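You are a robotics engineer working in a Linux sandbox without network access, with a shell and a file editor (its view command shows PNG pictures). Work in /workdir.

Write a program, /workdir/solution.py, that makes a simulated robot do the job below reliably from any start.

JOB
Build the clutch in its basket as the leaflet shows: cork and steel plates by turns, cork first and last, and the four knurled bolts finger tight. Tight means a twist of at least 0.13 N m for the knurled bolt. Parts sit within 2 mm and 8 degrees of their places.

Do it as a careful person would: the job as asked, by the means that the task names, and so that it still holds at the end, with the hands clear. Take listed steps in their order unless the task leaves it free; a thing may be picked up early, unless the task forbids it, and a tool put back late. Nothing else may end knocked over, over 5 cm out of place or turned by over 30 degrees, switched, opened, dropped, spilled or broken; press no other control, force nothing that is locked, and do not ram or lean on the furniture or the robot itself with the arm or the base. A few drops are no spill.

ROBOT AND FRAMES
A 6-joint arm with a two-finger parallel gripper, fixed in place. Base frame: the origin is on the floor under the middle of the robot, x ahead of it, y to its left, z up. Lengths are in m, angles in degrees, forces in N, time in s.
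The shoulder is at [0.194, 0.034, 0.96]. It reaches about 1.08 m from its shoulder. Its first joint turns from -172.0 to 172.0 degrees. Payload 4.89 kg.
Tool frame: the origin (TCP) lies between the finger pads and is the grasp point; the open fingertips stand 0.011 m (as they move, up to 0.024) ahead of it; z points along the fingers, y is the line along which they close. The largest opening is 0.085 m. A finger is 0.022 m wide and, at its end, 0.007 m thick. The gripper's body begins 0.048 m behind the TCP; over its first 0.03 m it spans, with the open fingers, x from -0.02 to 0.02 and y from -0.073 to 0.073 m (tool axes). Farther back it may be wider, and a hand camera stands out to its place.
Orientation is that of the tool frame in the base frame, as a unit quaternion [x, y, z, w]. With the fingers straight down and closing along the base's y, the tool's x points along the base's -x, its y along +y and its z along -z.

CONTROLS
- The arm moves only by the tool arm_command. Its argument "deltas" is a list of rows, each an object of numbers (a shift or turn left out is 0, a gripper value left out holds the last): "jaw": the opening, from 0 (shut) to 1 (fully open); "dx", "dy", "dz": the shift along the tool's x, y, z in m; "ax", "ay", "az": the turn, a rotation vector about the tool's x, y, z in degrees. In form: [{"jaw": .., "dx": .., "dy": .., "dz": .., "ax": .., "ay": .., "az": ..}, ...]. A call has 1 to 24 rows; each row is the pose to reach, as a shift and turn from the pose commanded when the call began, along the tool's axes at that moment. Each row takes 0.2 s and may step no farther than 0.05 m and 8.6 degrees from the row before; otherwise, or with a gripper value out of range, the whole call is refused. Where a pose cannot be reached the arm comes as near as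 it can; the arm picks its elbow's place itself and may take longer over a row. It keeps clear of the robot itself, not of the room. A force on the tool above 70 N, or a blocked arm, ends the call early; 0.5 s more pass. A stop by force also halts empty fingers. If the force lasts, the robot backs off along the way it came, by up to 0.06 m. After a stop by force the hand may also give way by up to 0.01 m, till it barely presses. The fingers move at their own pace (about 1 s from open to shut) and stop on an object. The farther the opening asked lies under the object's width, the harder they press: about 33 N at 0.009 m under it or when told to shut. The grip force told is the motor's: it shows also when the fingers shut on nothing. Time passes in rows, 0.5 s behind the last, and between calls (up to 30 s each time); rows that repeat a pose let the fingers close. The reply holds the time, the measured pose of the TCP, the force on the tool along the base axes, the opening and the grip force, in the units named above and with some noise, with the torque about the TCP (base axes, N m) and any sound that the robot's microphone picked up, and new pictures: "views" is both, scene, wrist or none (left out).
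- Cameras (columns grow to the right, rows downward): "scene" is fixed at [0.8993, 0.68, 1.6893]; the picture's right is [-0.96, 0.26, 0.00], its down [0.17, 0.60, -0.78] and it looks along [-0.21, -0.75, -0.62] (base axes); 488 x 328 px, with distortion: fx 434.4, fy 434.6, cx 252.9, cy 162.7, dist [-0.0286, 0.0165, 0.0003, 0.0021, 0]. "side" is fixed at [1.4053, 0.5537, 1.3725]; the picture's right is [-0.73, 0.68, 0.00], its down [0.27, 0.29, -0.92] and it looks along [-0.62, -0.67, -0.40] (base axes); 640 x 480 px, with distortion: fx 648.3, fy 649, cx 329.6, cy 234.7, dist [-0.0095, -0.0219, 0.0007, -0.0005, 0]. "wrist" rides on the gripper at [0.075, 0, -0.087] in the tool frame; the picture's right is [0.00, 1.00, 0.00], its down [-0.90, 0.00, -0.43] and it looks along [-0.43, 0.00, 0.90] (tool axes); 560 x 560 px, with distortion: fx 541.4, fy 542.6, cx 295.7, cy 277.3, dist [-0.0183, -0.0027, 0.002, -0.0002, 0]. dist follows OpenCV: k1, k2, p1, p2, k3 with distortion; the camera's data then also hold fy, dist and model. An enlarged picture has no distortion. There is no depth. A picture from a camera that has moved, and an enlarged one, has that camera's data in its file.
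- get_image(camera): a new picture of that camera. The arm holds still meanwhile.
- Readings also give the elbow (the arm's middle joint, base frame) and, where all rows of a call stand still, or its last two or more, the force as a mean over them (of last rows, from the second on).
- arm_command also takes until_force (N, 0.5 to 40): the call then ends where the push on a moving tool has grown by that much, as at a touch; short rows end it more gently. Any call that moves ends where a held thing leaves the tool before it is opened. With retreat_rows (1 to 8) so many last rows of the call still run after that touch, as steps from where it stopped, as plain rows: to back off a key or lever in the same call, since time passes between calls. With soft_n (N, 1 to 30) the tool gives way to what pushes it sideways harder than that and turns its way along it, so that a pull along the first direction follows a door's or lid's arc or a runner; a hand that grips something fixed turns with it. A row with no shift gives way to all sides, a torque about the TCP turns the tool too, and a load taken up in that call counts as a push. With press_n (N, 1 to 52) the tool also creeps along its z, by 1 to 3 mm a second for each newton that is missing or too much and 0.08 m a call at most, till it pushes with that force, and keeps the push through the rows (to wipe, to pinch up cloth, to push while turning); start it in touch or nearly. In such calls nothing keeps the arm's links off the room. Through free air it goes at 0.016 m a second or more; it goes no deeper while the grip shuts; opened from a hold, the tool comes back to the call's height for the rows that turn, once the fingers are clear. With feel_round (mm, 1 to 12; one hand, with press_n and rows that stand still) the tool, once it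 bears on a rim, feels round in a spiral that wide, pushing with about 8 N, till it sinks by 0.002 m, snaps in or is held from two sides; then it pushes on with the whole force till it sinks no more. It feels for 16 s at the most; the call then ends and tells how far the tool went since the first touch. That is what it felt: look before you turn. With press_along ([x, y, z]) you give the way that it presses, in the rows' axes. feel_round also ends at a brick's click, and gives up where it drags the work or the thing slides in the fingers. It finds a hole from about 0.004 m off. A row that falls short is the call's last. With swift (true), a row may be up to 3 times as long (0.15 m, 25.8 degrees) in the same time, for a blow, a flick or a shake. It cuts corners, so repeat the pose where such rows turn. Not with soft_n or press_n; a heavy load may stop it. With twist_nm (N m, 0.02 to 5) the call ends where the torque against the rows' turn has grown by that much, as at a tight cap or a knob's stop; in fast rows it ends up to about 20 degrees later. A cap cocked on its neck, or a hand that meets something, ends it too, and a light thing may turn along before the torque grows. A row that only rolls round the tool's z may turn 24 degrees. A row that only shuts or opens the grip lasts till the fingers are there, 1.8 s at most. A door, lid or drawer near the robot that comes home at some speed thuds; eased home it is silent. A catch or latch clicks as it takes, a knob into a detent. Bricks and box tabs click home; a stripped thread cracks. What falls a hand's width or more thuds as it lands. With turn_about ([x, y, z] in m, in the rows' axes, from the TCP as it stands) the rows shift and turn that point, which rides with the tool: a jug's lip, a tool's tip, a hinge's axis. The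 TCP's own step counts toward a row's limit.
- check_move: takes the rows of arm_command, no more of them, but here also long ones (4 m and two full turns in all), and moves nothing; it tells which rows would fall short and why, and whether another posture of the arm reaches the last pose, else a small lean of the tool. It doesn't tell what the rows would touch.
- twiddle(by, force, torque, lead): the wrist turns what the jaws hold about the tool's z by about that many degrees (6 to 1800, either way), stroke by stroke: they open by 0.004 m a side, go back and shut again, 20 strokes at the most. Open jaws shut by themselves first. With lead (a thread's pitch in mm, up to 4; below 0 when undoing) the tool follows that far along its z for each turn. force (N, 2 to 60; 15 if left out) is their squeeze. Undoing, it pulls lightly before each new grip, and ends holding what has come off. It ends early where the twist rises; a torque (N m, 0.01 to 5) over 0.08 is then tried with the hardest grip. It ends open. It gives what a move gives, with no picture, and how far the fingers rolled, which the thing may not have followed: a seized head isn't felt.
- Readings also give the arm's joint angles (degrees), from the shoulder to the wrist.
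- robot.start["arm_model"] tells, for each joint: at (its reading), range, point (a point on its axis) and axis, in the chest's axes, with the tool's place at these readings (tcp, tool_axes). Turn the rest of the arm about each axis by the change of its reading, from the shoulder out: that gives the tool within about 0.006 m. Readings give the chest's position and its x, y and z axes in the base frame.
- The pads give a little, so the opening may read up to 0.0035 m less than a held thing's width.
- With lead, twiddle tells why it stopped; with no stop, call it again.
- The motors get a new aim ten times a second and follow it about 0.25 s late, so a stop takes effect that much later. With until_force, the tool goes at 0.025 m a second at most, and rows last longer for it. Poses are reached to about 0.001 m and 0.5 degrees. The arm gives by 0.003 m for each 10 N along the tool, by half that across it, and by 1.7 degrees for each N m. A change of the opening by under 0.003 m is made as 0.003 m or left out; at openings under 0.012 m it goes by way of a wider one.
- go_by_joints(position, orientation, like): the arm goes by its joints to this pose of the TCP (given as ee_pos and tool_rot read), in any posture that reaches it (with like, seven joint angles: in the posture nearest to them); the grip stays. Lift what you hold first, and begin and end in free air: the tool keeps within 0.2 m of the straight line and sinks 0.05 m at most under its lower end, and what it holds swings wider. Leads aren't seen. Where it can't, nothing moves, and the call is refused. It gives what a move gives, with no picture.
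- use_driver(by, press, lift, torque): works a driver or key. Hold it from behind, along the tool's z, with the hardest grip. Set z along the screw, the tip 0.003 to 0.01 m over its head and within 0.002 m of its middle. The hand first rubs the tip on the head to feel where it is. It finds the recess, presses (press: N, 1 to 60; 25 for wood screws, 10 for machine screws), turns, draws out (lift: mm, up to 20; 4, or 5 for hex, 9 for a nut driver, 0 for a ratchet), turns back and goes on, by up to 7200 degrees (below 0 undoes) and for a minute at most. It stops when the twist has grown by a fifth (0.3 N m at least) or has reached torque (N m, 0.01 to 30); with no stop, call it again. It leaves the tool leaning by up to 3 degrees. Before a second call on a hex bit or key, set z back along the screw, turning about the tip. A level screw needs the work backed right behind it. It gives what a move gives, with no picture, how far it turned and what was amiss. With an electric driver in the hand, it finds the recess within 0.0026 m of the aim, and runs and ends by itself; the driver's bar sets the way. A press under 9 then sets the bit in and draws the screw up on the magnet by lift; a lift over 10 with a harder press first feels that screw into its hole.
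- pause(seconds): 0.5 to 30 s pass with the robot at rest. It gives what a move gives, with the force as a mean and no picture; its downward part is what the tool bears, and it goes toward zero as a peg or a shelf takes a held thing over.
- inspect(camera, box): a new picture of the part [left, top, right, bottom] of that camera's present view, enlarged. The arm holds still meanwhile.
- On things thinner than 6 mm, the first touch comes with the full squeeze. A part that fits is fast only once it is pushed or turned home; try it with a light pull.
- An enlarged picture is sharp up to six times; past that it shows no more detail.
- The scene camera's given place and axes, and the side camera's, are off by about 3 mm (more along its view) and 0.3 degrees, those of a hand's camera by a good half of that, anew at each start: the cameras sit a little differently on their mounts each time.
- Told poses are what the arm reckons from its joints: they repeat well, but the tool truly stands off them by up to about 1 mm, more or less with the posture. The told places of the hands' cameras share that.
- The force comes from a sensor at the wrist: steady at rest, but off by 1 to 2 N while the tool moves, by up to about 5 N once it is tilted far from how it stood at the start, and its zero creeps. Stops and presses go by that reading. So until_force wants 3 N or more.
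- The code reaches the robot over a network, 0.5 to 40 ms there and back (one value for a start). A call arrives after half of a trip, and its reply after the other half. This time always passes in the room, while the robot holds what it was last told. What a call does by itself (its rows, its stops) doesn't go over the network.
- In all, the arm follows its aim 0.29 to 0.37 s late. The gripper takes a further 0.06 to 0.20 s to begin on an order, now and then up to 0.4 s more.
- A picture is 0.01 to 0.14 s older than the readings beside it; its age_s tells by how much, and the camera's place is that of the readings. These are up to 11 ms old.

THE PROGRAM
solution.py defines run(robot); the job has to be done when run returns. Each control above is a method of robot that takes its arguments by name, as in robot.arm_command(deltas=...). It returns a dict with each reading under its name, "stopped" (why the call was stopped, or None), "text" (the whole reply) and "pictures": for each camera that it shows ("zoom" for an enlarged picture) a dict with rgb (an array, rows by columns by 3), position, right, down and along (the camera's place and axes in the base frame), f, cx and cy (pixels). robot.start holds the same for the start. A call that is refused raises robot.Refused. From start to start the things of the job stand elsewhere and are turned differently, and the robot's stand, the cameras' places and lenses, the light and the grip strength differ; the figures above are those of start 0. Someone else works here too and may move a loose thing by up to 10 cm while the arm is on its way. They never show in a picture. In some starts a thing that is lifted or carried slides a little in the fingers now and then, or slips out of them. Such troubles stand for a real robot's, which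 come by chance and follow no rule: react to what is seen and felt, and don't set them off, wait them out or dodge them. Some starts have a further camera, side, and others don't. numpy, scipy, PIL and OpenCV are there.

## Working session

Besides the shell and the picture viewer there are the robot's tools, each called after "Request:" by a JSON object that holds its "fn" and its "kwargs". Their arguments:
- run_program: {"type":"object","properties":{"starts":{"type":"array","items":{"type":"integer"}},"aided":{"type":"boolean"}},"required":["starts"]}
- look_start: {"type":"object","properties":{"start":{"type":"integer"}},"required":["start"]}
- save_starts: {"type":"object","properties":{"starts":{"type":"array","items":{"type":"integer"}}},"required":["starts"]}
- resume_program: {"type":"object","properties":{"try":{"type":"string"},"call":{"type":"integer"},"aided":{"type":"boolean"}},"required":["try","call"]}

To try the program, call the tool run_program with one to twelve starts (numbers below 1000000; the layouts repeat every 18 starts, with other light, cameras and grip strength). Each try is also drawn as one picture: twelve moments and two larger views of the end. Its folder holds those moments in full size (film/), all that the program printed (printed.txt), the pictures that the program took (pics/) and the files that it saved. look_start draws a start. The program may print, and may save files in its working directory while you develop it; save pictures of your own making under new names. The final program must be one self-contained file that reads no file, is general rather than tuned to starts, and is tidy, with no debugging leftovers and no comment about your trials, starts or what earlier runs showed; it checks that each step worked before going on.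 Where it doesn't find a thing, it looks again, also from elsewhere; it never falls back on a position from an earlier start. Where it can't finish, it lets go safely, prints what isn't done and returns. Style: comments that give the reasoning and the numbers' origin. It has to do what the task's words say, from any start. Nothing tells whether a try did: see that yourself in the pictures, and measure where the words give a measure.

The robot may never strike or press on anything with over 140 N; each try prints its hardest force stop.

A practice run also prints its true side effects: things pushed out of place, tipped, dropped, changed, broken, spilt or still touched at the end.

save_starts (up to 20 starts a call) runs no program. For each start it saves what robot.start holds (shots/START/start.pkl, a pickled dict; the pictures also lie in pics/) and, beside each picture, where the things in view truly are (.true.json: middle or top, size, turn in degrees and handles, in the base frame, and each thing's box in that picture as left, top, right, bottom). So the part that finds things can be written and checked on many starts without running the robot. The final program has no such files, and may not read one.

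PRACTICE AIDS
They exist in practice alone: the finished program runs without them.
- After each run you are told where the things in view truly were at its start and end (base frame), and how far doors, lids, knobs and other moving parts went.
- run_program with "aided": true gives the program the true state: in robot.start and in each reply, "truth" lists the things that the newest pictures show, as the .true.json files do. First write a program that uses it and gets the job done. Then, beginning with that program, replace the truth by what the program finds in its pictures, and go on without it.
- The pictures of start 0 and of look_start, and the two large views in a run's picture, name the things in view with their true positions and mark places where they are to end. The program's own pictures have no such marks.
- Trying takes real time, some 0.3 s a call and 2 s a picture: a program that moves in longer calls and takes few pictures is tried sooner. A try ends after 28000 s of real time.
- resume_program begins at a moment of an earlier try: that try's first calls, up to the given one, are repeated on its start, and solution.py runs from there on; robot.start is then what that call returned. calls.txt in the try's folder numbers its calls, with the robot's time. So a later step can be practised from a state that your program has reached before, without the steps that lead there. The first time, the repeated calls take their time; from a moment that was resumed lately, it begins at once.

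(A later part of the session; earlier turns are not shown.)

```bash
cd /workdir && cat src/f_job.py
```

```text
# --------------------------------------------------------------------------------------------
# The job
# --------------------------------------------------------------------------------------------

ATTEMPTS = 8  # at each step
STROKE = 330.0  # the wrist's last joint turns 175 degrees to either side
# The twists (N m) asked for in turn, each with the turn allowed for it. The job wants 0.13;
# a weak grip slips on the head a little under 0.2, so lower ones follow the first.
TWISTS = ((0.22, 400), (0.17, 150), (0.17, 300), (0.15, 150), (0.15, 300))


class Mishap(Exception):
    """Something didn't go as planned; the step is taken up again after a new look."""


class Step:
    """A part and its seat in the frame of the thing that guides it (basket or hub).
    It begins to enter at `entry` over the seat and may be let go up to `drop` over it."""

    def __init__(self, shape, guide, seat, entry, drop):
        self.shape, self.guide, self.seat, self.entry, self.drop = shape, guide, Pose(seat), entry, drop


def leaflet_steps():
    foot = BASKET_FLOOR + WASHER.height
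    steps = [Step(WASHER, BASKET, BASKET_FLOOR * Z, 57 - BASKET_FLOOR, 4),
             Step(HUB, BASKET, foot * Z, BASKET_RIM - foot, 0)]
    height = FLANGE
    for shape in [CORK, STEEL] * 3 + [CORK]:
        # The fingers can't follow a plate into the basket; it slides the rest of the way.
        rim = BASKET_RIM - foot - height
        guide, seat = (BASKET, foot + height) if shape is CORK else (HUB, height)
        steps.append(Step(shape, guide, seat * Z, rim + 3, rim + 3.5))
        height += shape.height
    steps.append(Step(PRESSURE_PLATE, HUB, height * Z, POST_TOP - height, 0))
    steps.append(Step(BUTTON, HUB, (height + PRESSURE_PLATE.height - 10) * Z, 10, 6))
    steps += [Step(SPRING, HUB, post + (height + 4) * Z, POST_TOP - height - 4, 5) for post in POSTS]
    # The bolts go in crosswise, so that the plate is drawn down evenly.
    steps += [Step(BOLT, HUB, POSTS[i] + (POST_TOP - LEAD_IN) * Z, LEAD_IN + 2, 3) for i in (0, 2, 1, 3)]
    return steps


def layings(shape):
    """The ways to lay a part down as (tilt, height of its fall), the best first. A bolt can't
    stand on its tip. Tilted by 110 degrees, a part that stood on its head rolls on its side."""
    if shape in LARGE:
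        return (0, 1), (0, 4), (0, 12), (30, 1), (45, 1)
    lying = (90, 1), (90, 4), (110, 2), (90, 8), (55, 1), (30, 1)
    return lying if shape is BOLT else ((0, 1), *lying)


class Job:
    def __init__(self, robot):
        self.robot, self.arm = robot, Arm(robot)
        self.steps = leaflet_steps()  # those still to do
        self.groups = {}  # basket and hub, each as one thing with what it carries
        self.built = {BASKET: [], HUB: []}  # what they carry, in their own frames
        self.furniture, self.loose, self.bare = [], [], []
        self.load = self.grasp = None  # the part in the hand (in the tool frame) and its hold

    # ---- what is where ----

    @property
    def basket(self):
        return self.groups[BASKET].pose

    @property
    def clutch(self):
        return list(self.groups.values())

    @property
    def home(self):
        """Over the basket, and higher than the leaflet, the tallest thing on the bench."""
        return Pose(self.basket.p + Z * (LEAFLET.height + 35), tool_axes(self.basket.yaw))

    def room(self, without=None, thinned=1):
        things = self.clutch + self.furniture + [t for t in self.loose if t is not without]
        return Room(self.arm.kinematics, self.basket.p[2], things, thinned)

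    def seat(self, step):
        return self.groups[step.guide].pose @ step.seat

    def others(self, part):
        return self.clutch + [thing for thing in self.loose if thing is not part]

    def forget(self, shape, pose):
        """Strikes out what was taken for a loose part of this shape at this place."""
        self.loose = [thing for thing in self.loose
                      if thing.shape is not shape or level_distance(thing.centre, pose(shape.middle)) > shape.radius]

    def resting_places(self, shape, tilt, lift):
        """Poses for laying a part down on the two best spots of bare bench: roomy, near the
        basket, and with reach to spare for a leaning hand. A tilted part has its upper end
        rather toward the robot, from where it is easy to take."""
        kinematics = self.arm.kinematics
        taken = cKDTree(np.concatenate([t.skin[:, :2] for t in self.clutch + self.furniture + self.loose]))
        spots = [(min(clear, taken.query(spot[:2])[0]) - shape.radius, spot) for spot, clear in self.bare]
        spots = [(level_distance(spot, self.basket.p) / 15 - min(clear, 60), spot) for clear, spot in spots if clear > 6]
        chosen, places = [], []
        for _, spot in sorted(spots, key=first):
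            home = bearing(kinematics.base - spot)
            if len(chosen) < 2 and all(level_distance(spot, other) > 100 for other in chosen) and all(
                    kinematics.allows(Pose(spot + 80 * heading(a), tool_axes(home))) for a in range(0, 360, 90)):
                chosen.append(spot)
                for aside in range(-90, 91, 45):
                    R = turn(heading(home + 90 + aside), tilt) @ turn(Z, aside)
                    places += spins(shape, resting(shape, R, spot + lift * Z))
        return places

    # ---- moving ----

    def go(self, target, opening=None):
        """To a pose, over whatever is in the way."""
        arm, room = self.arm, self.room(thinned=4)
        boxes = hand_boxes(arm.opening) if opening is None else \
            np.concatenate([hand_boxes(arm.opening), hand_boxes(opening)])
        if self.load:
            skin = self.load.skin
            boxes = np.concatenate([boxes, [[skin.min(0), skin.max(0)]]])
        corners = room.way(arm.aim, target, boxes, self.home)
        if corners is None:
            raise Mishap("no clear way")
        if not arm.move(*corners, opening=opening):
            raise Mishap(f"a move ended early ({arm.reply['stopped']})")

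    def overhead(self, point, height):
        """A tool pose that looks down on a point as steeply as the arm's reach allows."""
        side = bearing(self.arm.kinematics.base - point)
        for lean in range(25, -30, -10):
            tool = view_pose(point, height / np.cos(np.radians(STRAIGHT_DOWN - lean)), side, lean)
            if self.arm.kinematics.allows(tool):
                return tool
        return None

    # ---- looking ----

    def basket_guesses(self):
        """Places to look for the basket: first where the fixed cameras show most red (its base
        plate), then all round the robot. A bench is about 750 mm high."""
        for name, picture in self.robot.start["pictures"].items():
            if name != "wrist":
                view = View(picture)
                red = cv2.GaussianBlur(np.float32(view.labels == RED), (0, 0), view.f / 40)
                yield view.on_plane(np.array(np.unravel_index(red.argmax(), red.shape)[::-1]), 750)
        base = self.arm.kinematics.base
        for aside, far in itertools.product((0, 22, -22, 44, -44, 66, -66), (550, 780)):
            yield (base + far * heading(bearing(self.arm.aim.p - base) + aside)) * [1, 1, 0] + 750 * Z

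    def spot_basket(self, guess):
        """The basket's rough pose from one look at a guess, or a second at the red it shows."""
        for _ in range(2):
            tool = self.overhead(guess, 430)
            if tool is None or not self.arm.move(tool, opening=OPEN):
                return None
            guess, basket = basket_in(self.arm.look(), guess, self.arm.kinematics.base)
            if basket:
                return basket
        return None

    def find_basket(self):
        """Finds the basket, and with it the bench's height and the camera's place on the hand."""
        arm = self.arm
        for basket in filter(None, map(self.spot_basket, self.basket_guesses())):
            views, middle = [], basket(40 * Z)
            for side, lean in (0, 25), (-100, 25), (-100, 0), (0, -15), (0, 0), (100, 0), (100, 25):
                tool = view_pose(middle, 210, basket.yaw + side, lean)
                if arm.kinematics.allows(tool) and arm.move(tool):
                    views.append(arm.look(middle, 95))
            for _ in range(2):
                for view in views:
                    view.camera = view.told
                basket, mount = calibrate(views, basket)
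            note("basket", basket.p.round(1), round(basket.yaw, 1), mount.p.round(2), turn_vector(mount.R).round(2), support(views, BASKET, basket))  #D
            if support(views, BASKET, basket) > 0.4:
                arm.mount, self.groups[BASKET] = mount, Thing(BASKET, basket)
                return
        raise Mishap("the basket is nowhere to be seen")

    def survey(self, shift):
        """Looks over the whole bench from high up; the pictures overlap by about half."""
        arm, views = self.arm, []
        self.go(self.home)
        for x, y in [(100, y) for y in (110, 330, 550)] + [(-100, y) for y in range(550, -551, -220)] \
                + [(100, y) for y in (-550, -330, -110)]:
            tool = self.overhead(self.basket(shift + [x, y, 0]), 460)
            if tool is not None and arm.move(tool, opening=OPEN):
                views.append(arm.look())
        arm.cast = np.median([view.own_cast() for view in views], 0)
        for view in views:
            view.cast = arm.cast
        wanted = collections.Counter(step.shape for step in self.steps)
        self.furniture, self.loose, self.bare = find_things(
            views, self.basket, arm.kinematics.base, self.clutch, wanted)
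        note("survey", len(views), "furniture", len(self.furniture), "missing", {s.name: n for s, n in (wanted - collections.Counter(t.shape for t in self.loose)).items()})  #D
        keep("survey", views, self.furniture + self.loose)  #D

    def known(self):
        """The loose parts that are beyond doubt."""
        return [thing for thing in self.loose if thing.sure > 1.05]

    def missing(self):
        """The shapes of which fewer are known to lie about than are still needed."""
        return collections.Counter(step.shape for step in self.steps) \
            - collections.Counter(thing.shape for thing in self.known())

    def search_clutch(self, shape):
        """Looks for a part that fell on the clutch, where the survey doesn't look."""
        views = self.close_views(self.basket(50 * Z), 75 + 1.5 * shape.radius)
        like, pose = find_fallen(views, shape, self.clutch, self.furniture, self.known())
        note("  fallen", shape.name, round(like, 2), self.basket.local(pose(shape.middle)).round(1), "tilt", round(angle_between(pose.axis, Z)))  #D
        keep("fallen", views, [Thing(shape, pose)])  #D
        if like > 0.42:
            self.forget(shape, pose)
            self.loose.append(Thing(shape, pose, np.inf))

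    def close_views(self, point, radius):
        views = []
        for tool in plan_views(self.room(thinned=4), self.arm.aim, point, 235):
            self.go(tool, OPEN)
            views.append(self.arm.look(point, radius))
        if not views:
            raise Mishap("no place to look from")
        return views

    def study(self, part):
        """Looks at a loose part from close by and measures it and its neighbours."""
        radius = part.shape.radius + 45
        views = self.close_views(part.centre, radius)
        for thing in sorted(self.loose, key=lambda thing: (LARGE + SMALL).index(thing.shape)):
            if thing is part or level_distance(thing.centre, part.centre) < radius + thing.shape.radius / 2:
                others = self.others(thing)
                fits = [refine(views, thing.shape, thing.pose, (4, 4, 6, 4), others)]
                if thing.shape in SMALL or likeness(views, thing.shape, fits[0], others) < 0.55:
                    spot = np.append(thing.centre[:2], self.basket.p[2])
                    _, pose = identify(views, thing.shape, spot, others)
                    fits.append(refine(views, thing.shape, pose, (2, 2, 6, 4), others, (1.2, 0.7, 0.5)))
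                like, pose = max(((likeness(views, thing.shape, pose, others), pose) for pose in fits), key=first)
                note("  study" if thing is part else "   beside", thing.shape.name, round(like, 2), pose(thing.shape.middle).round(1), (pose(thing.shape.middle) - thing.centre).round(1), "tilt", round(angle_between(pose.axis, Z), 1))  #D
                if like > LIKELY:
                    thing.pose = levelled(thing.shape, pose)
                elif thing is part:
                    keep("lost", views, [part])  #D
                    self.loose.remove(part)
                    raise Mishap(f"the {part.shape.name} isn't where it was")
        keep("study", views, [part])  #D

    def measure_clutch(self, views, others=(), turned=True):
        """Basket and hub as the arm finds them in its present posture. The hub has play on
        the shaft: a few tenths of a millimetre and nearly three degrees. Unless it may have
        been `turned`, it is held close, as its posts are easily taken for the springs' coils."""
        basket, hub = self.groups[BASKET], self.groups.get(HUB)
        pose = refine(views, basket.shape, basket.pose, (0.6, 0.6, 0.02, 0.2),
                      [*others, hub] if hub else others, (1.5, 0.8, 0.5))
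        if hub:
            hub.pose = refine(views, hub.shape, pose @ basket.pose.inverse() @ hub.pose,
                              (0.3, 0.02, 0.02, 1.5 if turned else 0.3), [*others, basket],
                              (2, 1.2, 0.7, 0.5) if turned else (0.8, 0.5))
        basket.pose = pose

    def measure_load(self, view):
        """The part's pose between the fingers, where it may have slid or tipped."""
        shape, tool = self.load.shape, self.arm.pose
        guesses = [tool @ self.load.pose]
        if shape in SMALL:
            # One picture can't tell how far away so small a part is. So only the ways that it
            # can go are tried: out along the fingers, or a little across their ends.
            play, reaches = (0.15, 0.15, 0.3, 0.3), (0.7, 0.4)
            shifts = np.concatenate([np.outer(np.arange(0, 8, 0.25), Z), np.outer(np.arange(0, 2.5, 0.25), X)])
        else:
            play, reaches = (1.5, 1.0, 3, 3), (2, 1.2, 0.7, 0.4)
            shifts = np.array([(x, 0, z) for x in range(-10, 11) for z in range(-4, 9)])
            tips = tool(Z * fingertip(self.arm.opening))
            guesses += [guesses[0].turned(turn(tool.R[:, 1], a), tips) for a in range(-32, 33, 4) if a]

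        def fit(guess):
            pose = refine([view], shape, guess, play, (), reaches)
            return likeness([view], shape, pose, ()), pose
        like, pose = fit(guesses[0])
        if like < 0.55:
            moved = max(map(fit, best_guesses([view], shape, guesses, shifts @ tool.R.T, reaches[-2])), key=first)
            note("  unmoved", round(like, 2), "best", round(moved[0], 2))  #D
            if moved[0] > like + 0.1:
                like, pose = moved
        change = self.load.pose.inverse() @ tool.inverse() @ pose  #D
        note("  load", round(like, 2), "moved", (tool.local(pose(shape.middle)) - self.load.centre).round(2), (tool.R.T @ pose.R @ turn_vector(change.R)).round(1))  #D
        if like < LIKELY:
            keep("load", [view], [Thing(shape, pose)])  #D
            raise Mishap(f"the {shape.name} doesn't show in the hand")
        self.load.pose = tool.inverse() @ pose

    def in_seat(self, step):
        """Looks whether the step's part sits in its seat; gives its pose there, or None."""
        shape = step.shape
        views = self.close_views(self.seat(step)(shape.middle), 72)
        self.measure_clutch(views, [Thing(shape, self.seat(step))])
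        seat = self.seat(step)
        if shape is BOLT:
            seat, = best_guesses(views, BOLT, [seat], np.outer(np.arange(-THREAD, 0.1, 0.5), Z), 0.6, self.clutch, 1)
        pose = refine(views, shape, seat, (1, 2, 2, 2), self.clutch)
        like, off = likeness(views, shape, pose, self.clutch), seat.inverse() @ pose
        # The plates' rims lie over each other, so only the colour tells which kind is on top.
        if shape in (CORK, STEEL) and (colour_share(views, shape, pose, self.clutch, [BROWN]) > 0.25) != (shape is CORK):
            like = 0
        note("  seat", round(like, 2), (self.seat(step).inverse() @ pose).p.round(2), turn_vector(off.R).round(1))  #D
        keep("seat", views, [Thing(shape, pose)])  #D
        tilt = np.radians(angle_between(pose.axis, Z))
        if like < 0.62 or max(*abs(off.p), tilt * max(shape.radius, 20)) > 2:
            return None
        return upright(pose.p, pose.yaw)

    # ---- handling ----

    def take(self, part, grasp, spread):
        """Grips a part and lifts it off."""
        arm, shape = self.arm, part.shape
        tool = part.pose @ grasp.tool
        # The fingers come down as steeply as they can while passing the part on both sides.
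        closing = tool.R[:, 1]
        up = unit(Z - closing * closing[2])
        rise = part.skin[:, 2].max() - lowest(tool, finger_boxes(grasp.width)) + 4
        self.go(tool + up * (rise + 10), grasp.width + 2 * spread)

        # A last look shows whether the part is still there, and takes out the arm's own error.
        view = arm.look(part.centre, shape.radius + 15)
        others = self.others(part) + self.furniture
        pose = levelled(shape, refine([view], shape, part.pose, (2, 0.2, 0.3, 2), others, (2.5, 1.5, 0.8, 0.5)))
        like = likeness([view], shape, pose, others)
        note("  hover", round(like, 2), (pose(shape.middle) - part.centre).round(2), "lean", round(angle_between(tool.axis, -Z)), "spread", spread)  #D
        keep("hover", [view], [Thing(shape, pose)])  #D
        if like < 0.22:
            raise Mishap(f"the {shape.name} has been moved")
        part.pose = pose
        arm.correct(pose @ grasp.tool + up * rise, Z * fingertip(grasp.width), 1.5)
        short = arm.feel(-up * (rise + grasp.grope)) - grasp.grope
        if arm.reply["stopped"]:
            if short > 1.5:
                note("  blocked", short)  #D
                arm.shift(up * rise)
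                raise Mishap(f"the fingers met something over the {shape.name}")
            if not grasp.grope:
                arm.send([arm.aim + 2.5 * up, arm.aim + 0.4 * up, arm.aim + 0.4 * up])
        arm.grip(grasp.least - 1.5 if grasp.grope else 0)  # a full squeeze would force a thin rim out
        note("  gripped", round(arm.opening, 1), "of", grasp.width, "short", round(short, 2), arm.reply["contact_force"], arm.reply["grasp_force"])  #D
        if not grasp.least < arm.opening < grasp.width + 2.5:
            arm.grip(max(arm.opening, grasp.width) + 2 * spread)
            arm.shift(up * (rise + 10))
            raise Mishap(f"the fingers missed the {shape.name}")
        self.loose.remove(part)
        held = arm.pose.inverse() @ pose
        if shape in SMALL and abs(held.axis[1]) < 0.5:
            # The pads have drawn its cylinder into their middle plane.
            middle = held(Z * grasp.tool(Z * (fingertip(grasp.width) - 4))[2])
            held = held.turned(swing(held.axis, held.axis * [1, 0, 1]), middle) + -Y * middle[1]
        if shape is SPRING and held.axis[2] > 0:
            held = flipped(shape, held)  # of its two like ends, the one toward the hand is the top
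        self.load, self.grasp = Thing(shape, held), grasp
        arm.shift(Z * (20 if shape in SMALL else 12))
        self.check_grip()

    def holding(self):
        """Whether there is a part in the hand; without it the fingers close much farther."""
        if self.load and self.arm.opening < self.grasp.least:
            self.load = None
        return self.load is not None

    def check_grip(self):
        if not self.holding():
            raise Mishap("a part slipped out of the fingers")

    def let_go(self, away):
        arm = self.arm
        arm.grip(arm.opening + 2 * RELEASE + 1.5)  # the pads spring back by 1.5 mm
        self.load = None
        arm.shift(away)

    def set_down(self):
        """Lays the part in the hand on the bare bench, as gently as its hold allows."""
        arm, load = self.arm, self.load
        for tilt, lift in layings(load.shape):
            _, place = plan_release(self.room(), arm.aim, load.pose.inverse(), arm.opening,
                                    self.resting_places(load.shape, tilt, lift))
            if place:
                break
        else:
            raise Mishap(f"no place to lay the {load.shape.name} down")
        self.go(place @ load.pose.inverse() + 15 * Z)
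        self.check_grip()
        short = arm.feel(-(15 + lift + 1) * Z, 3)
        note("  set down", load.shape.name, tilt, lift, place.p.round(), "short", round(short, 1))  #D
        self.loose.append(Thing(load.shape, arm.pose @ load.pose, np.inf))
        self.let_go(25 * unit(Z - 2 * arm.pose.axis))

    def move_aside(self, part):
        """Lays a part elsewhere: off another one, or so that it can be taken properly."""
        room = self.room(part)
        for choice in list(grasps(part)), list(rough_grasps(part)):
            for tilt, lift in layings(part.shape):
                plan = plan_grasp(room, part, choice, self.resting_places(part.shape, tilt, lift))
                if plan:
                    self.take(part, *plan)
                    return self.set_down()
        raise Mishap(f"no way to take the {part.shape.name}")

    def topmost(self, part):
        """The part itself if nothing lies on it, else the top one of the heap."""
        for _ in self.loose:
            part = next((thing for thing in self.loose if lies_on(thing, part)), part)
        return part

    def fetch(self, step, attempt):
        """Takes a part for the step, in a hold by which it can be put in."""
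        for _ in range(4):
            # What has fallen on the clutch comes first, whatever it is.
            parts = [thing for thing in self.loose if thing.centre[2] > self.basket.p[2] + BASKET_FLOOR - 4
                     and level_distance(thing.centre, self.basket.p) < BASE_SIDE / 2 + thing.shape.radius]
            parts = parts or sorted((thing for thing in self.loose if thing.shape is step.shape),
                                    key=lambda thing: (self.topmost(thing) is not thing, -thing.sure))
            if not parts:
                raise Mishap(f"no {step.shape.name} found")
            part = parts[attempt // 2 % len(parts)]  # one that gives trouble twice is left for later
            self.study(part)
            top = self.topmost(part)
            if top is not part:
                self.study(top)
            elif part.shape is step.shape:
                places = spins(step.shape, self.seat(step) + step.drop * Z)
                plan = plan_grasp(self.room(part), part, grasps(part), places)
                if plan:
                    return self.take(part, *plan)
            self.move_aside(top)
        raise Mishap(f"the {step.shape.name} can't be taken properly")

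    def insert(self, step):
        """Brings the part in the hand to its seat and lets go."""
        arm, load, shape = self.arm, self.load, step.shape
        _, place = plan_release(self.room(), arm.aim, load.pose.inverse(), arm.opening,
                                spins(shape, self.seat(step) + step.drop * Z))
        if place is None:
            raise Mishap(f"the {shape.name} can't be put in as it is held")
        spin = upright(0 * Z, place.yaw - self.seat(step).yaw)

        def tool_at(height):
            return (self.seat(step) + height * Z) @ spin @ load.pose.inverse()

        def aim_by_picture():
            """Measures part and seat in one picture; tells whether they are in line."""
            self.check_grip()
            view = arm.look((arm.pose @ load.pose)(Z * (4 if shape in SMALL else 0)), shape.radius + 24)
            self.measure_load(view)
            held = Thing(shape, arm.pose @ load.pose)
            self.measure_clutch([view], [held], turned=shape in LARGE)
            keep("aim", [view], [held, *self.clutch])  #D
            off = (self.seat(step) @ spin).inverse() @ held.pose
            note("  aim", off.p.round(2), turn_vector(off.R).round(1))  #D
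            return level_distance(off.p, 0 * Z) < 1.2 and np.linalg.norm(turn_vector(off.R)) < 1.6

        clear = max(step.entry, max(thing.skin[:, 2].max() for thing in self.clutch) - self.seat(step).p[2]) + 14
        self.go(tool_at(clear))
        aim_by_picture()
        # The pads fix a part's place across the fingers; where it may be wrong is along them.
        for aside in (0, 0, -1.5, 1.5, -3, 3):
            for height in step.entry + np.array([6, 9, 6, 9]):
                arm.correct(tool_at(height), load.pose.p, 1.2)
                if aim_by_picture():
                    break
            room, boxes = self.room(), hand_boxes(arm.opening)
            end = next((h for h in np.arange(-2, step.drop, 0.5) if room.gap(tool_at(h), boxes, 1) > 0.45), step.drop)
            arm.correct(tool_at(step.entry + 2) + aside * unit(np.cross(arm.pose.R[:, 1], Z)), load.pose.p, 3)
            if end < step.entry + 1.5:
                end += arm.feel(Z * (end - step.entry - 2))
            note("  end", round(end, 1), "drop", step.drop, bool(arm.reply["stopped"]), arm.reply["contact_force"])  #D
            self.check_grip()
            if end < step.drop + 1.5:
                return self.let_go(Z * (clear - end))
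            arm.shift(Z * (step.entry + 4 - end))
        arm.shift(Z * (clear - step.entry - 4))
        raise Mishap(f"the {shape.name} doesn't go in")

    def screw(self, step, bolt):
        """Runs a bolt that stands in its post down and tightens it; gives its new pose."""
        arm, width = self.arm, HEAD
        # The tips stay 4.5 mm over the head's foot, where they clear the neighbouring heads.
        tools = [Pose(bolt(Z * (SHANK + 4.5 + fingertip(width))), tool_axes(a)) for a in range(0, 360, 2)]
        tool = min(tools, key=lambda tool: abs(arm.kinematics.joints(tool)[5] + STROKE / 2))
        self.go(tool + 20 * Z, width + 6)
        seen = refine([arm.look(bolt(BOLT.middle), 35)], BOLT, bolt, (1, 0.2, 0.1, 0.1), self.clutch)
        arm.correct(tool + (seen.p - bolt.p) + 10 * Z, Z * fingertip(width), 0.7)
        if arm.feel(-10 * Z) > 1.5:
            raise Mishap("the fingers met something over the bolt")
        # Long strokes with a light grip till half a turn is left; the twiddle does the rest.
        turns = min(THREAD, THREAD + bolt.p[2] - self.seat(step).p[2]) / PITCH
        for _ in range(round(turns * 360 / STROKE - 0.5)):
            if not (arm.roll(STROKE, width - 4, PITCH * STROKE / 360) and arm.roll(-STROKE, width + 6)):
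                arm.grip(width + 6)
                raise Mishap(f"a turn of the bolt ended early ({arm.reply['stopped']})")
        for twist, angle in TWISTS:
            arm.adopt(self.robot.twiddle(by=angle, force=60, torque=twist, lead=PITCH))
            note("  twiddle", twist, arm.reply["fingers rolled"], arm.reply["strokes"], arm.reply["stopped"])  #D
            tight = "torque asked for" in (arm.reply["stopped"] or "")
            if tight:
                break
        arm.shift(25 * Z)
        bolt = self.in_seat(step)
        if not tight or bolt is None or bolt.p[2] > self.seat(step).p[2] - THREAD + 1.5:
            raise Mishap("the bolt isn't down and tight")
        print(f"bolt tight: the twist reached {twist} N m")
        return bolt

    # ---- the steps ----

    def take_stock(self, step, attempt):
        """After a mishap: frees the hand and looks at everything anew, from other places than
        before. Gives the part's pose if it turns out to be in its seat."""
        if self.holding():
            self.set_down()
        pose = self.in_seat(step)
        if pose is None:
            self.survey(50 * heading(137 * attempt))
            for shape in self.missing():
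                self.search_clutch(shape)
        return pose

    def attempt(self, step, number):
        pose = self.take_stock(step, number) if number else None
        if pose is None:
            self.fetch(step, number)
            self.insert(step)
            pose = self.in_seat(step)
        if pose is None:
            raise Mishap(f"the {step.shape.name} isn't in its seat")
        if step.shape is BOLT:
            pose = self.screw(step, pose)
        self.forget(step.shape, pose)
        if step.shape is HUB:
            self.groups[HUB] = Thing(HUB, pose)
        else:
            group, built = self.groups[step.guide], self.built[step.guide]
            built.append(Thing(step.shape, group.pose.inverse() @ pose))
            group.shape = step.guide.carrying(built, (PRESSURE_PLATE, BOLT))

    def do(self, step):
        for number in range(ATTEMPTS):
            try:
                return self.attempt(step, number)
            except (Mishap, self.robot.Refused) as mishap:
                note("MISHAP", mishap, "k", _N["keep"])  #D
                print(f"{step.shape.name}: {mishap}")
                checkpoint(self, number + 1)  #D
        raise Mishap(f"gave up on a {step.shape.name}")

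    def build(self):
        self.find_basket()
        self.survey(0 * Z)
        while self.steps:
            self.do(self.steps[0])
            self.steps.pop(0)

    def finish(self):
        """Leaves the hand empty and well over the bench."""
        if self.holding():
            try:
                self.set_down()
            except Mishap:
                self.arm.feel(Z * (self.basket.p[2] - self.arm.aim.p[2]), 3)
                self.let_go(25 * Z)
        self.go(self.home)
```

```bash
cd /workdir && cat src/b_arm.py src/z_run.py && cat dev/build.py && cat dev/x_corner.py
```

```text
# --------------------------------------------------------------------------------------------
# The arm
# --------------------------------------------------------------------------------------------

OPEN = 85.0
REACH = 1080.0
# The hand camera in the tool frame (axes: right, down, along), as the task gives it.
CAMERA_AXIS = unit(np.array([-0.4302, 0.0, 0.9027]))
CAMERA = Pose([74.8, 0, -86.7], np.array([Y, np.cross(CAMERA_AXIS, Y), CAMERA_AXIS]).T)
STRAIGHT_DOWN = 25.5  # the tool's lean at which the camera looks straight down


def fingertip(opening):
    """How far the tips stand ahead of the TCP: the fingers swing on links 57 mm long, which
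    gives the task's 11 mm when open and 24 mm when nearly shut."""
    return np.sqrt(57.06 ** 2 - (opening / 2 - 5) ** 2) - 32


def tool_axes(side, lean=0.0):
    """Fingers down with the camera toward the bearing `side`; a lean raises the camera."""
    x = heading(side)
    return np.array([x, np.cross(-Z, x), -Z]).T @ turn(Y, lean)


class Kinematics:
    """Joint angles in closed form, for the posture that the arm starts in (elbow up)."""

    def __init__(self, start):
        model = start["arm_model"]
        chest = np.array(start["chest position"])
        point, axis = 1000 * (np.array(model["point"]) + chest), np.array(model["axis"])
        tcp = 1000 * (np.array(model["tcp"]) + chest)
        self.base = point[0]
        self.upper_arm = np.linalg.norm(np.cross(point[3] - point[1], axis[1]))
        self.forearm = np.linalg.norm(np.cross(point[4] - point[3], axis[1]))
        self.offset = (point[5] - point[0]) @ axis[1]
        self.wrist = abs((tcp - point[5]) @ axis[5])
        self.hand = (tcp - point[5]) @ axis[6]
        self.low, self.high = np.delete(np.array(model["range"]), 2, 0).T  # one is a dummy

    def joints(self, tool):
        """The six angles for a tool pose. Beyond its reach, the arm points there stretched."""
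        x, z = tool.R[:, 0], tool.axis
        w = tool.p - self.hand * z - self.base
        pan = bearing(w) - np.degrees(np.arcsin(min(1, self.offset / np.hypot(w[0], w[1]))))
        out, side = heading(pan), heading(pan + 90)
        link = unit(np.cross(z, side))
        far, high = (w - self.wrist * link) @ np.array([out, Z]).T
        bend = (far ** 2 + high ** 2 - self.upper_arm ** 2 - self.forearm ** 2) \
            / (2 * self.upper_arm * self.forearm)
        elbow = np.degrees(np.arccos(np.clip(bend, -1, 1)))
        lift = bearing([high, far]) - bearing(self.upper_arm * X + self.forearm * heading(elbow))
        pitch = bearing([link @ out, -link[2]])
        roll = bearing([-x @ link, -x @ np.cross(z, link)])
        return np.array([pan, lift, elbow, lift + elbow - pitch, angle_between(z, side), roll])

    def axes(self, joints):
        pan, lift, elbow, wrist, yaw, roll = joints
        side = heading(pan + 90)
        link = turn(side, lift + elbow - wrist) @ heading(pan)
        z = turn(link, -yaw) @ side
        x = turn(z, roll) @ -link
        return np.array([x, np.cross(z, x), z]).T

    def allows(self, tool, spare=4):
        """Whether a pose is reached with so many degrees to spare: clear of the joints' ends,
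        and of the stretched elbow and folded wrist, where small moves need large turns. The
        robot's mast ends the first joint's swing; those angles are 2 degrees past check_move's."""
        q = self.joints(tool)
        low = np.maximum(self.low, [np.interp(q[1], (20, 40, 50), (-109, -116, -129)), -180, 10, -180, 14, -180])
        high = np.minimum(self.high, [np.interp(q[1], (-10, 0), (84, 114)), 180, 180, 360, 166, 180])
        return (min((q - low).min(), (high - q).min()) > spare
                and level_distance(tool.p - self.hand * tool.axis, self.base) > 2 * self.offset)

    def housings(self, tool):
        """The middles of the wrist's three motor housings."""
        side = heading(self.joints(tool)[0] + 90)
        last = tool.p - self.hand * tool.axis
        middle = last - self.wrist * unit(np.cross(tool.axis, side))
        return np.array([last, middle, middle - self.offset * side])

    def path(self, start, end, step=45.0):
        """Rows from one pose to another. The TCP goes straight; the tool turns as it would
        with evenly turning joints, so that it never meets the end of the last joint."""
        q0, q1 = self.joints(start), self.joints(end)
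        whole = turn_vector(start.R.T @ end.R)
        if np.linalg.norm(whole) < 8 and abs(q1[5] - q0[5]) < 180:
            sweep, axes = np.linalg.norm(whole), lambda t: start.R @ turn(whole, t)
        else:
            def axes(t):
                return self.axes(q0 + t * (q1 - q0))
            sweep = 10 * max(np.linalg.norm(turn_vector(axes(t).T @ axes(t + 0.1)))
                             for t in np.arange(10) / 10)
        count = max(1, int(np.ceil(max(np.linalg.norm(end.p - start.p) / step, sweep / 8))))
        return [Pose(start.p + t * (end.p - start.p), axes(t))
                for t in np.arange(1, count + 1) / count]


class Arm:
    """Moves the tool and takes pictures.

    Rows count from the commanded pose, which the readings don't give, so it is carried along
    in `aim`. `pose` is where the tool is known to be: it differs from the aim by up to a
    millimetre and half a degree, an error that stays as it is during short shifts.
    """

    def __init__(self, robot):
        self.robot = robot
        self.kinematics = Kinematics(robot.start)
        self.mount = Pose()  # the camera's true place relative to its told one
        self.cast = None  # the colour cast of the light, once it is known
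        self.lens = {key: robot.start["pictures"]["wrist"][key] for key in ("f", "cx", "cy", "rgb")}
        self.adopt(robot.start)

    def adopt(self, reply):
        """Takes the pose from the readings, after a call that chose its own way."""
        self.reply = reply
        self.aim = self.pose = self.read_pose()

    def read_pose(self):
        return Pose(1000 * np.array(self.reply["ee_pos"]),
                    Rotation.from_quat(self.reply["tool_rot"]).as_matrix())

    @property
    def opening(self):
        return 1000 * self.reply["gripper_width"]

    def send(self, poses, opening=None, **options):
        """One call with these poses as rows; tells whether it ran to its end."""
        rows = []
        for pose in poses:
            step = self.aim.inverse() @ pose
            row = dict(zip(("dx", "dy", "dz", "ax", "ay", "az"),
                           map(float, [*step.p / 1000, *turn_vector(step.R)])))
            if opening is not None:
                row["jaw"] = float(np.clip(opening / OPEN, 0, 1))
            rows.append(row)
        self.reply = self.robot.arm_command(deltas=rows, **options)
        before, end, there = self.aim, poses[-1], self.read_pose()
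        if "until_force" in options:
            if self.reply["stopped"]:
                # The aim is left on the rows' line, as far along as the tool got.
                way = unit(end.p - before.p)
                end = before + way * ((there.p - self.pose.p) @ way)
        elif self.reply["stopped"] or np.linalg.norm(there.p - end.p) > 4 + np.linalg.norm(end.p - before.p) / 100:
            note("  SHORT", there.p - end.p, self.kinematics.joints(end), self.reply["stopped"])  #D
            self.adopt(self.reply)
            return False
        self.aim, self.pose = end, self.pose @ before.inverse() @ end
        return not self.reply["stopped"]

    def follow(self, poses, opening=None, **options):
        """Runs through any number of rows; 20 rows of 8 degrees stay under half a turn."""
        return all(self.send(poses[i:i + 20], opening, **options) for i in range(0, len(poses), 20))

    def move(self, *corners, opening=None):
        """Through poses in free air. The arm lags, so it is given a row's time at each corner
        and two at the end."""
        rows = [self.aim]
        for corner in corners:
            rows += self.kinematics.path(rows[-1], corner) + [corner]
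        done = self.follow(rows[1:] + rows[-1:], opening)
        self.pose = self.aim
        return done

    def shift(self, by, R=np.eye(3), step=12.0):
        """A short move, which keeps the known difference between aim and pose."""
        target = self.aim.turned(R, self.aim.p) + by
        return self.follow(self.kinematics.path(self.aim, target, step) + [target] * 2)

    def correct(self, target, point, slack):
        """A short move that brings the tool itself, rather than the aim, to a pose. Even a
        small turn leaves the arm up to a millimetre off, so an error of under `slack` degrees
        is left as it is, and only `point` (in the tool frame) is brought to its place."""
        R = target.R @ self.pose.R.T
        if np.linalg.norm(turn_vector(R)) < slack:
            return self.shift(target(point) - self.pose(point))
        return self.shift(target.p - self.pose.p, R)

    def feel(self, by, force=4.0):
        """Shifts slowly until something pushes back; gives the length that is left."""
        target = self.pose.p + by
        rows = self.kinematics.path(self.aim, self.aim + by, 1.5)
        self.follow(rows + rows[-1:], until_force=force)
        return float((target - self.pose.p) @ unit(by))

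    def grip(self, opening):
        self.send([self.aim] * 3, opening)

    def roll(self, angle, opening, sink=0.0):
        """Sets the fingers, then rolls about the tool's z while sinking along it. Such rows may
        turn 24 degrees each. Tells whether the call ran to its end."""
        count = int(np.ceil(abs(angle) / 24))
        rows = [{"jaw": opening / OPEN, "az": angle * i / count, "dz": sink * i / count / 1000}
                for i in range(count + 1)]
        self.adopt(self.robot.arm_command(deltas=rows))
        return not self.reply["stopped"]

    def look(self, at=None, radius=None):
        """A picture of the hand camera, enlarged on a ball round `at` if that is given."""
        if at is None:
            picture = self.robot.get_image(camera="wrist")["pictures"]["wrist"]
        else:
            x, y, depth = (self.pose @ CAMERA @ self.mount).local(at)
            lens, size = self.lens, self.lens["rgb"].shape[0]
            half = np.clip(lens["f"] * radius / depth, size / 12, size / 2)  # six times at most
            u, v = np.clip([lens["cx"] + lens["f"] * x / depth, lens["cy"] + lens["f"] * y / depth],
                           half, size - half)
            box = [int(c) for c in (u - half, v - half, u + half, v + half)]
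            picture = self.robot.inspect(camera="wrist", box=box)["pictures"]["zoom"]
        view = View(picture, self.mount, self.opening, self.cast)
        # The camera's told place is the finest reading of the tool's pose. The aim is drawn
        # toward it only slowly, which evens out the error of each single move.
        self.pose = view.tool
        error = turn_vector(self.pose.R @ self.aim.R.T)
        self.aim = Pose(self.aim.p + 0.5 * (self.pose.p - self.aim.p), turn(error, 0.1) @ self.aim.R)
        return view


def view_pose(target, distance, side, lean):
    """The tool pose from which the camera has a point in the middle of its picture."""
    R = tool_axes(side, lean)
    return Pose(target - R @ CAMERA(Z * distance), R)


def finger_boxes(opening, spread=0.0):
    """The two fingers as boxes (low corner, high corner) in the tool frame: pad, the link
    behind it, and the knuckle. They take in the room for opening by `spread` to each side."""
    y, tip = opening / 2, fingertip(opening)
    one = np.array([[(-11, y, tip - 37.5), (11, y + 7, tip)],
                    [(-7.5, y + 7, tip - 38.5), (7.5, y + 13.5, tip - 3)],
                    [(-14, y + 1, tip - 70), (14, y + 31, tip - 38.5)]])
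    one[:, 1, 1] += spread
    return np.concatenate([one, np.sort(one * [1, -1, 1], axis=1)])


def run(robot):
    job = Job(robot)
    try:
        job.build()
    except (Mishap, robot.Refused) as mishap:
        print(mishap)
    finally:
        job.finish()
    left = ", ".join(step.shape.name for step in job.steps)
    print(f"not done: {left}" if left else "the clutch is built and its four bolts are tight")
"""build.py [final] [stop=N] [resume=path] [exp=file]"""
import sys,glob,re
a=dict(x.split('=') if '=' in x else (x,1) for x in sys.argv[1:])
src=''.join(open(f).read() for f in sorted(glob.glob('/workdir/src/[a-y]_*.py')))
if 'final' in a:
    src=''.join(l for l in src.splitlines(True) if not l.rstrip().endswith('#D'))+open('/workdir/src/z_run.py').read()
else:
    res=a.get('resume'); res=res and '/workdir/'+res
    src+=open('/workdir/dev/wrap.py').read()+f"\nSTOP_AT={a.get('stop',99)}\nMAX_ATTEMPT={a.get('tries',5)}\nRESUME={res!r}\nEXPERIMENT=None\n"
    if 'noscrew' in a: src+='Job.screw=lambda self,step,bolt:bolt\n'
    if 'chaos' in a: src+=f"CHAOS_STEPS=[{a.get('at','')}]\n_chaos({a['chaos']})\n"
    if 'lay' in a: src+=f"_lay([{a['lay']}])\n"
    if 'exp' in a: src+=open(a['exp']).read()+'\nEXPERIMENT=experiment\n'
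open('/workdir/solution.py','w').write(src); compile(src,'s','exec')
def experiment(job):
    arm=job.arm; job.find_basket(); job.survey(0*Z); shape=WASHER; w=35.6
    job.fetch(job.steps[0],0); job.set_down(); part=job.loose[-1]; job.study(part)
    rng=np.random.default_rng(int(job.basket.p[0]*10)); floor=job.basket.p[2]
    home=bearing(arm.kinematics.base-part.centre)
    for i in range(36):
        slant=rng.choice([5,10,15,22,30])*rng.choice([-1,1]); inset=rng.choice([-0.5,1,2.5,4]); press=rng.choice([0,2.5]); under=rng.choice([2.5,5.5,30]); side=home+rng.choice([-60,-30,0,30,60])
        R=tool_axes(side,slant); low=R[:,0]*-np.sign(R[2,0])
        def at(p): return Pose(p*[1,1,0]+floor*Z-low*(11-inset)-R[:,2]*fingertip(w),R)
        if not arm.kinematics.allows(at(part.centre)+40*Z): continue
        arm.move(at(part.centre)+22*Z,opening=w+4)
        view=arm.look(part.centre,45)
        g=best_guesses([view],shape,[upright(part.pose.p)],lattice(22,1.5),1.2,(),1)[0]
        part.pose=refine([view],shape,g,(2,0.05,0.1,2),(),(2.5,1.5,0.8,0.5)); like=likeness([view],shape,part.pose,())
        if like<0.5: note('lost',like); break
        arm.correct(at(part.centre)+5*Z,Z*fingertip(w),1.5)
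        left=arm.feel(-11*Z); T=arm.read_pose(); off=T.local(part.centre); roll=np.degrees(np.arcsin(T.R[2,1]))
        if press: arm.send([arm.aim+-press*Z]*2)
        arm.grip(w-under); o=arm.opening; f=arm.reply['contact_force'][2]
        arm.shift(10*Z); ok=arm.opening>w-1 and arm.reply['grasp_force']>5
        note('T',int(ok),int(o>w-1),slant,inset,press,under,'side',round(side-home),'x',round(off[0],1),'y',round(off[1],1),'roll',round(roll,2),'left',round(left,1),'f',f,'g',arm.reply['grasp_force'])
        if ok: arm.shift(-8*Z)
        arm.grip(w+5); arm.shift(20*Z)
```

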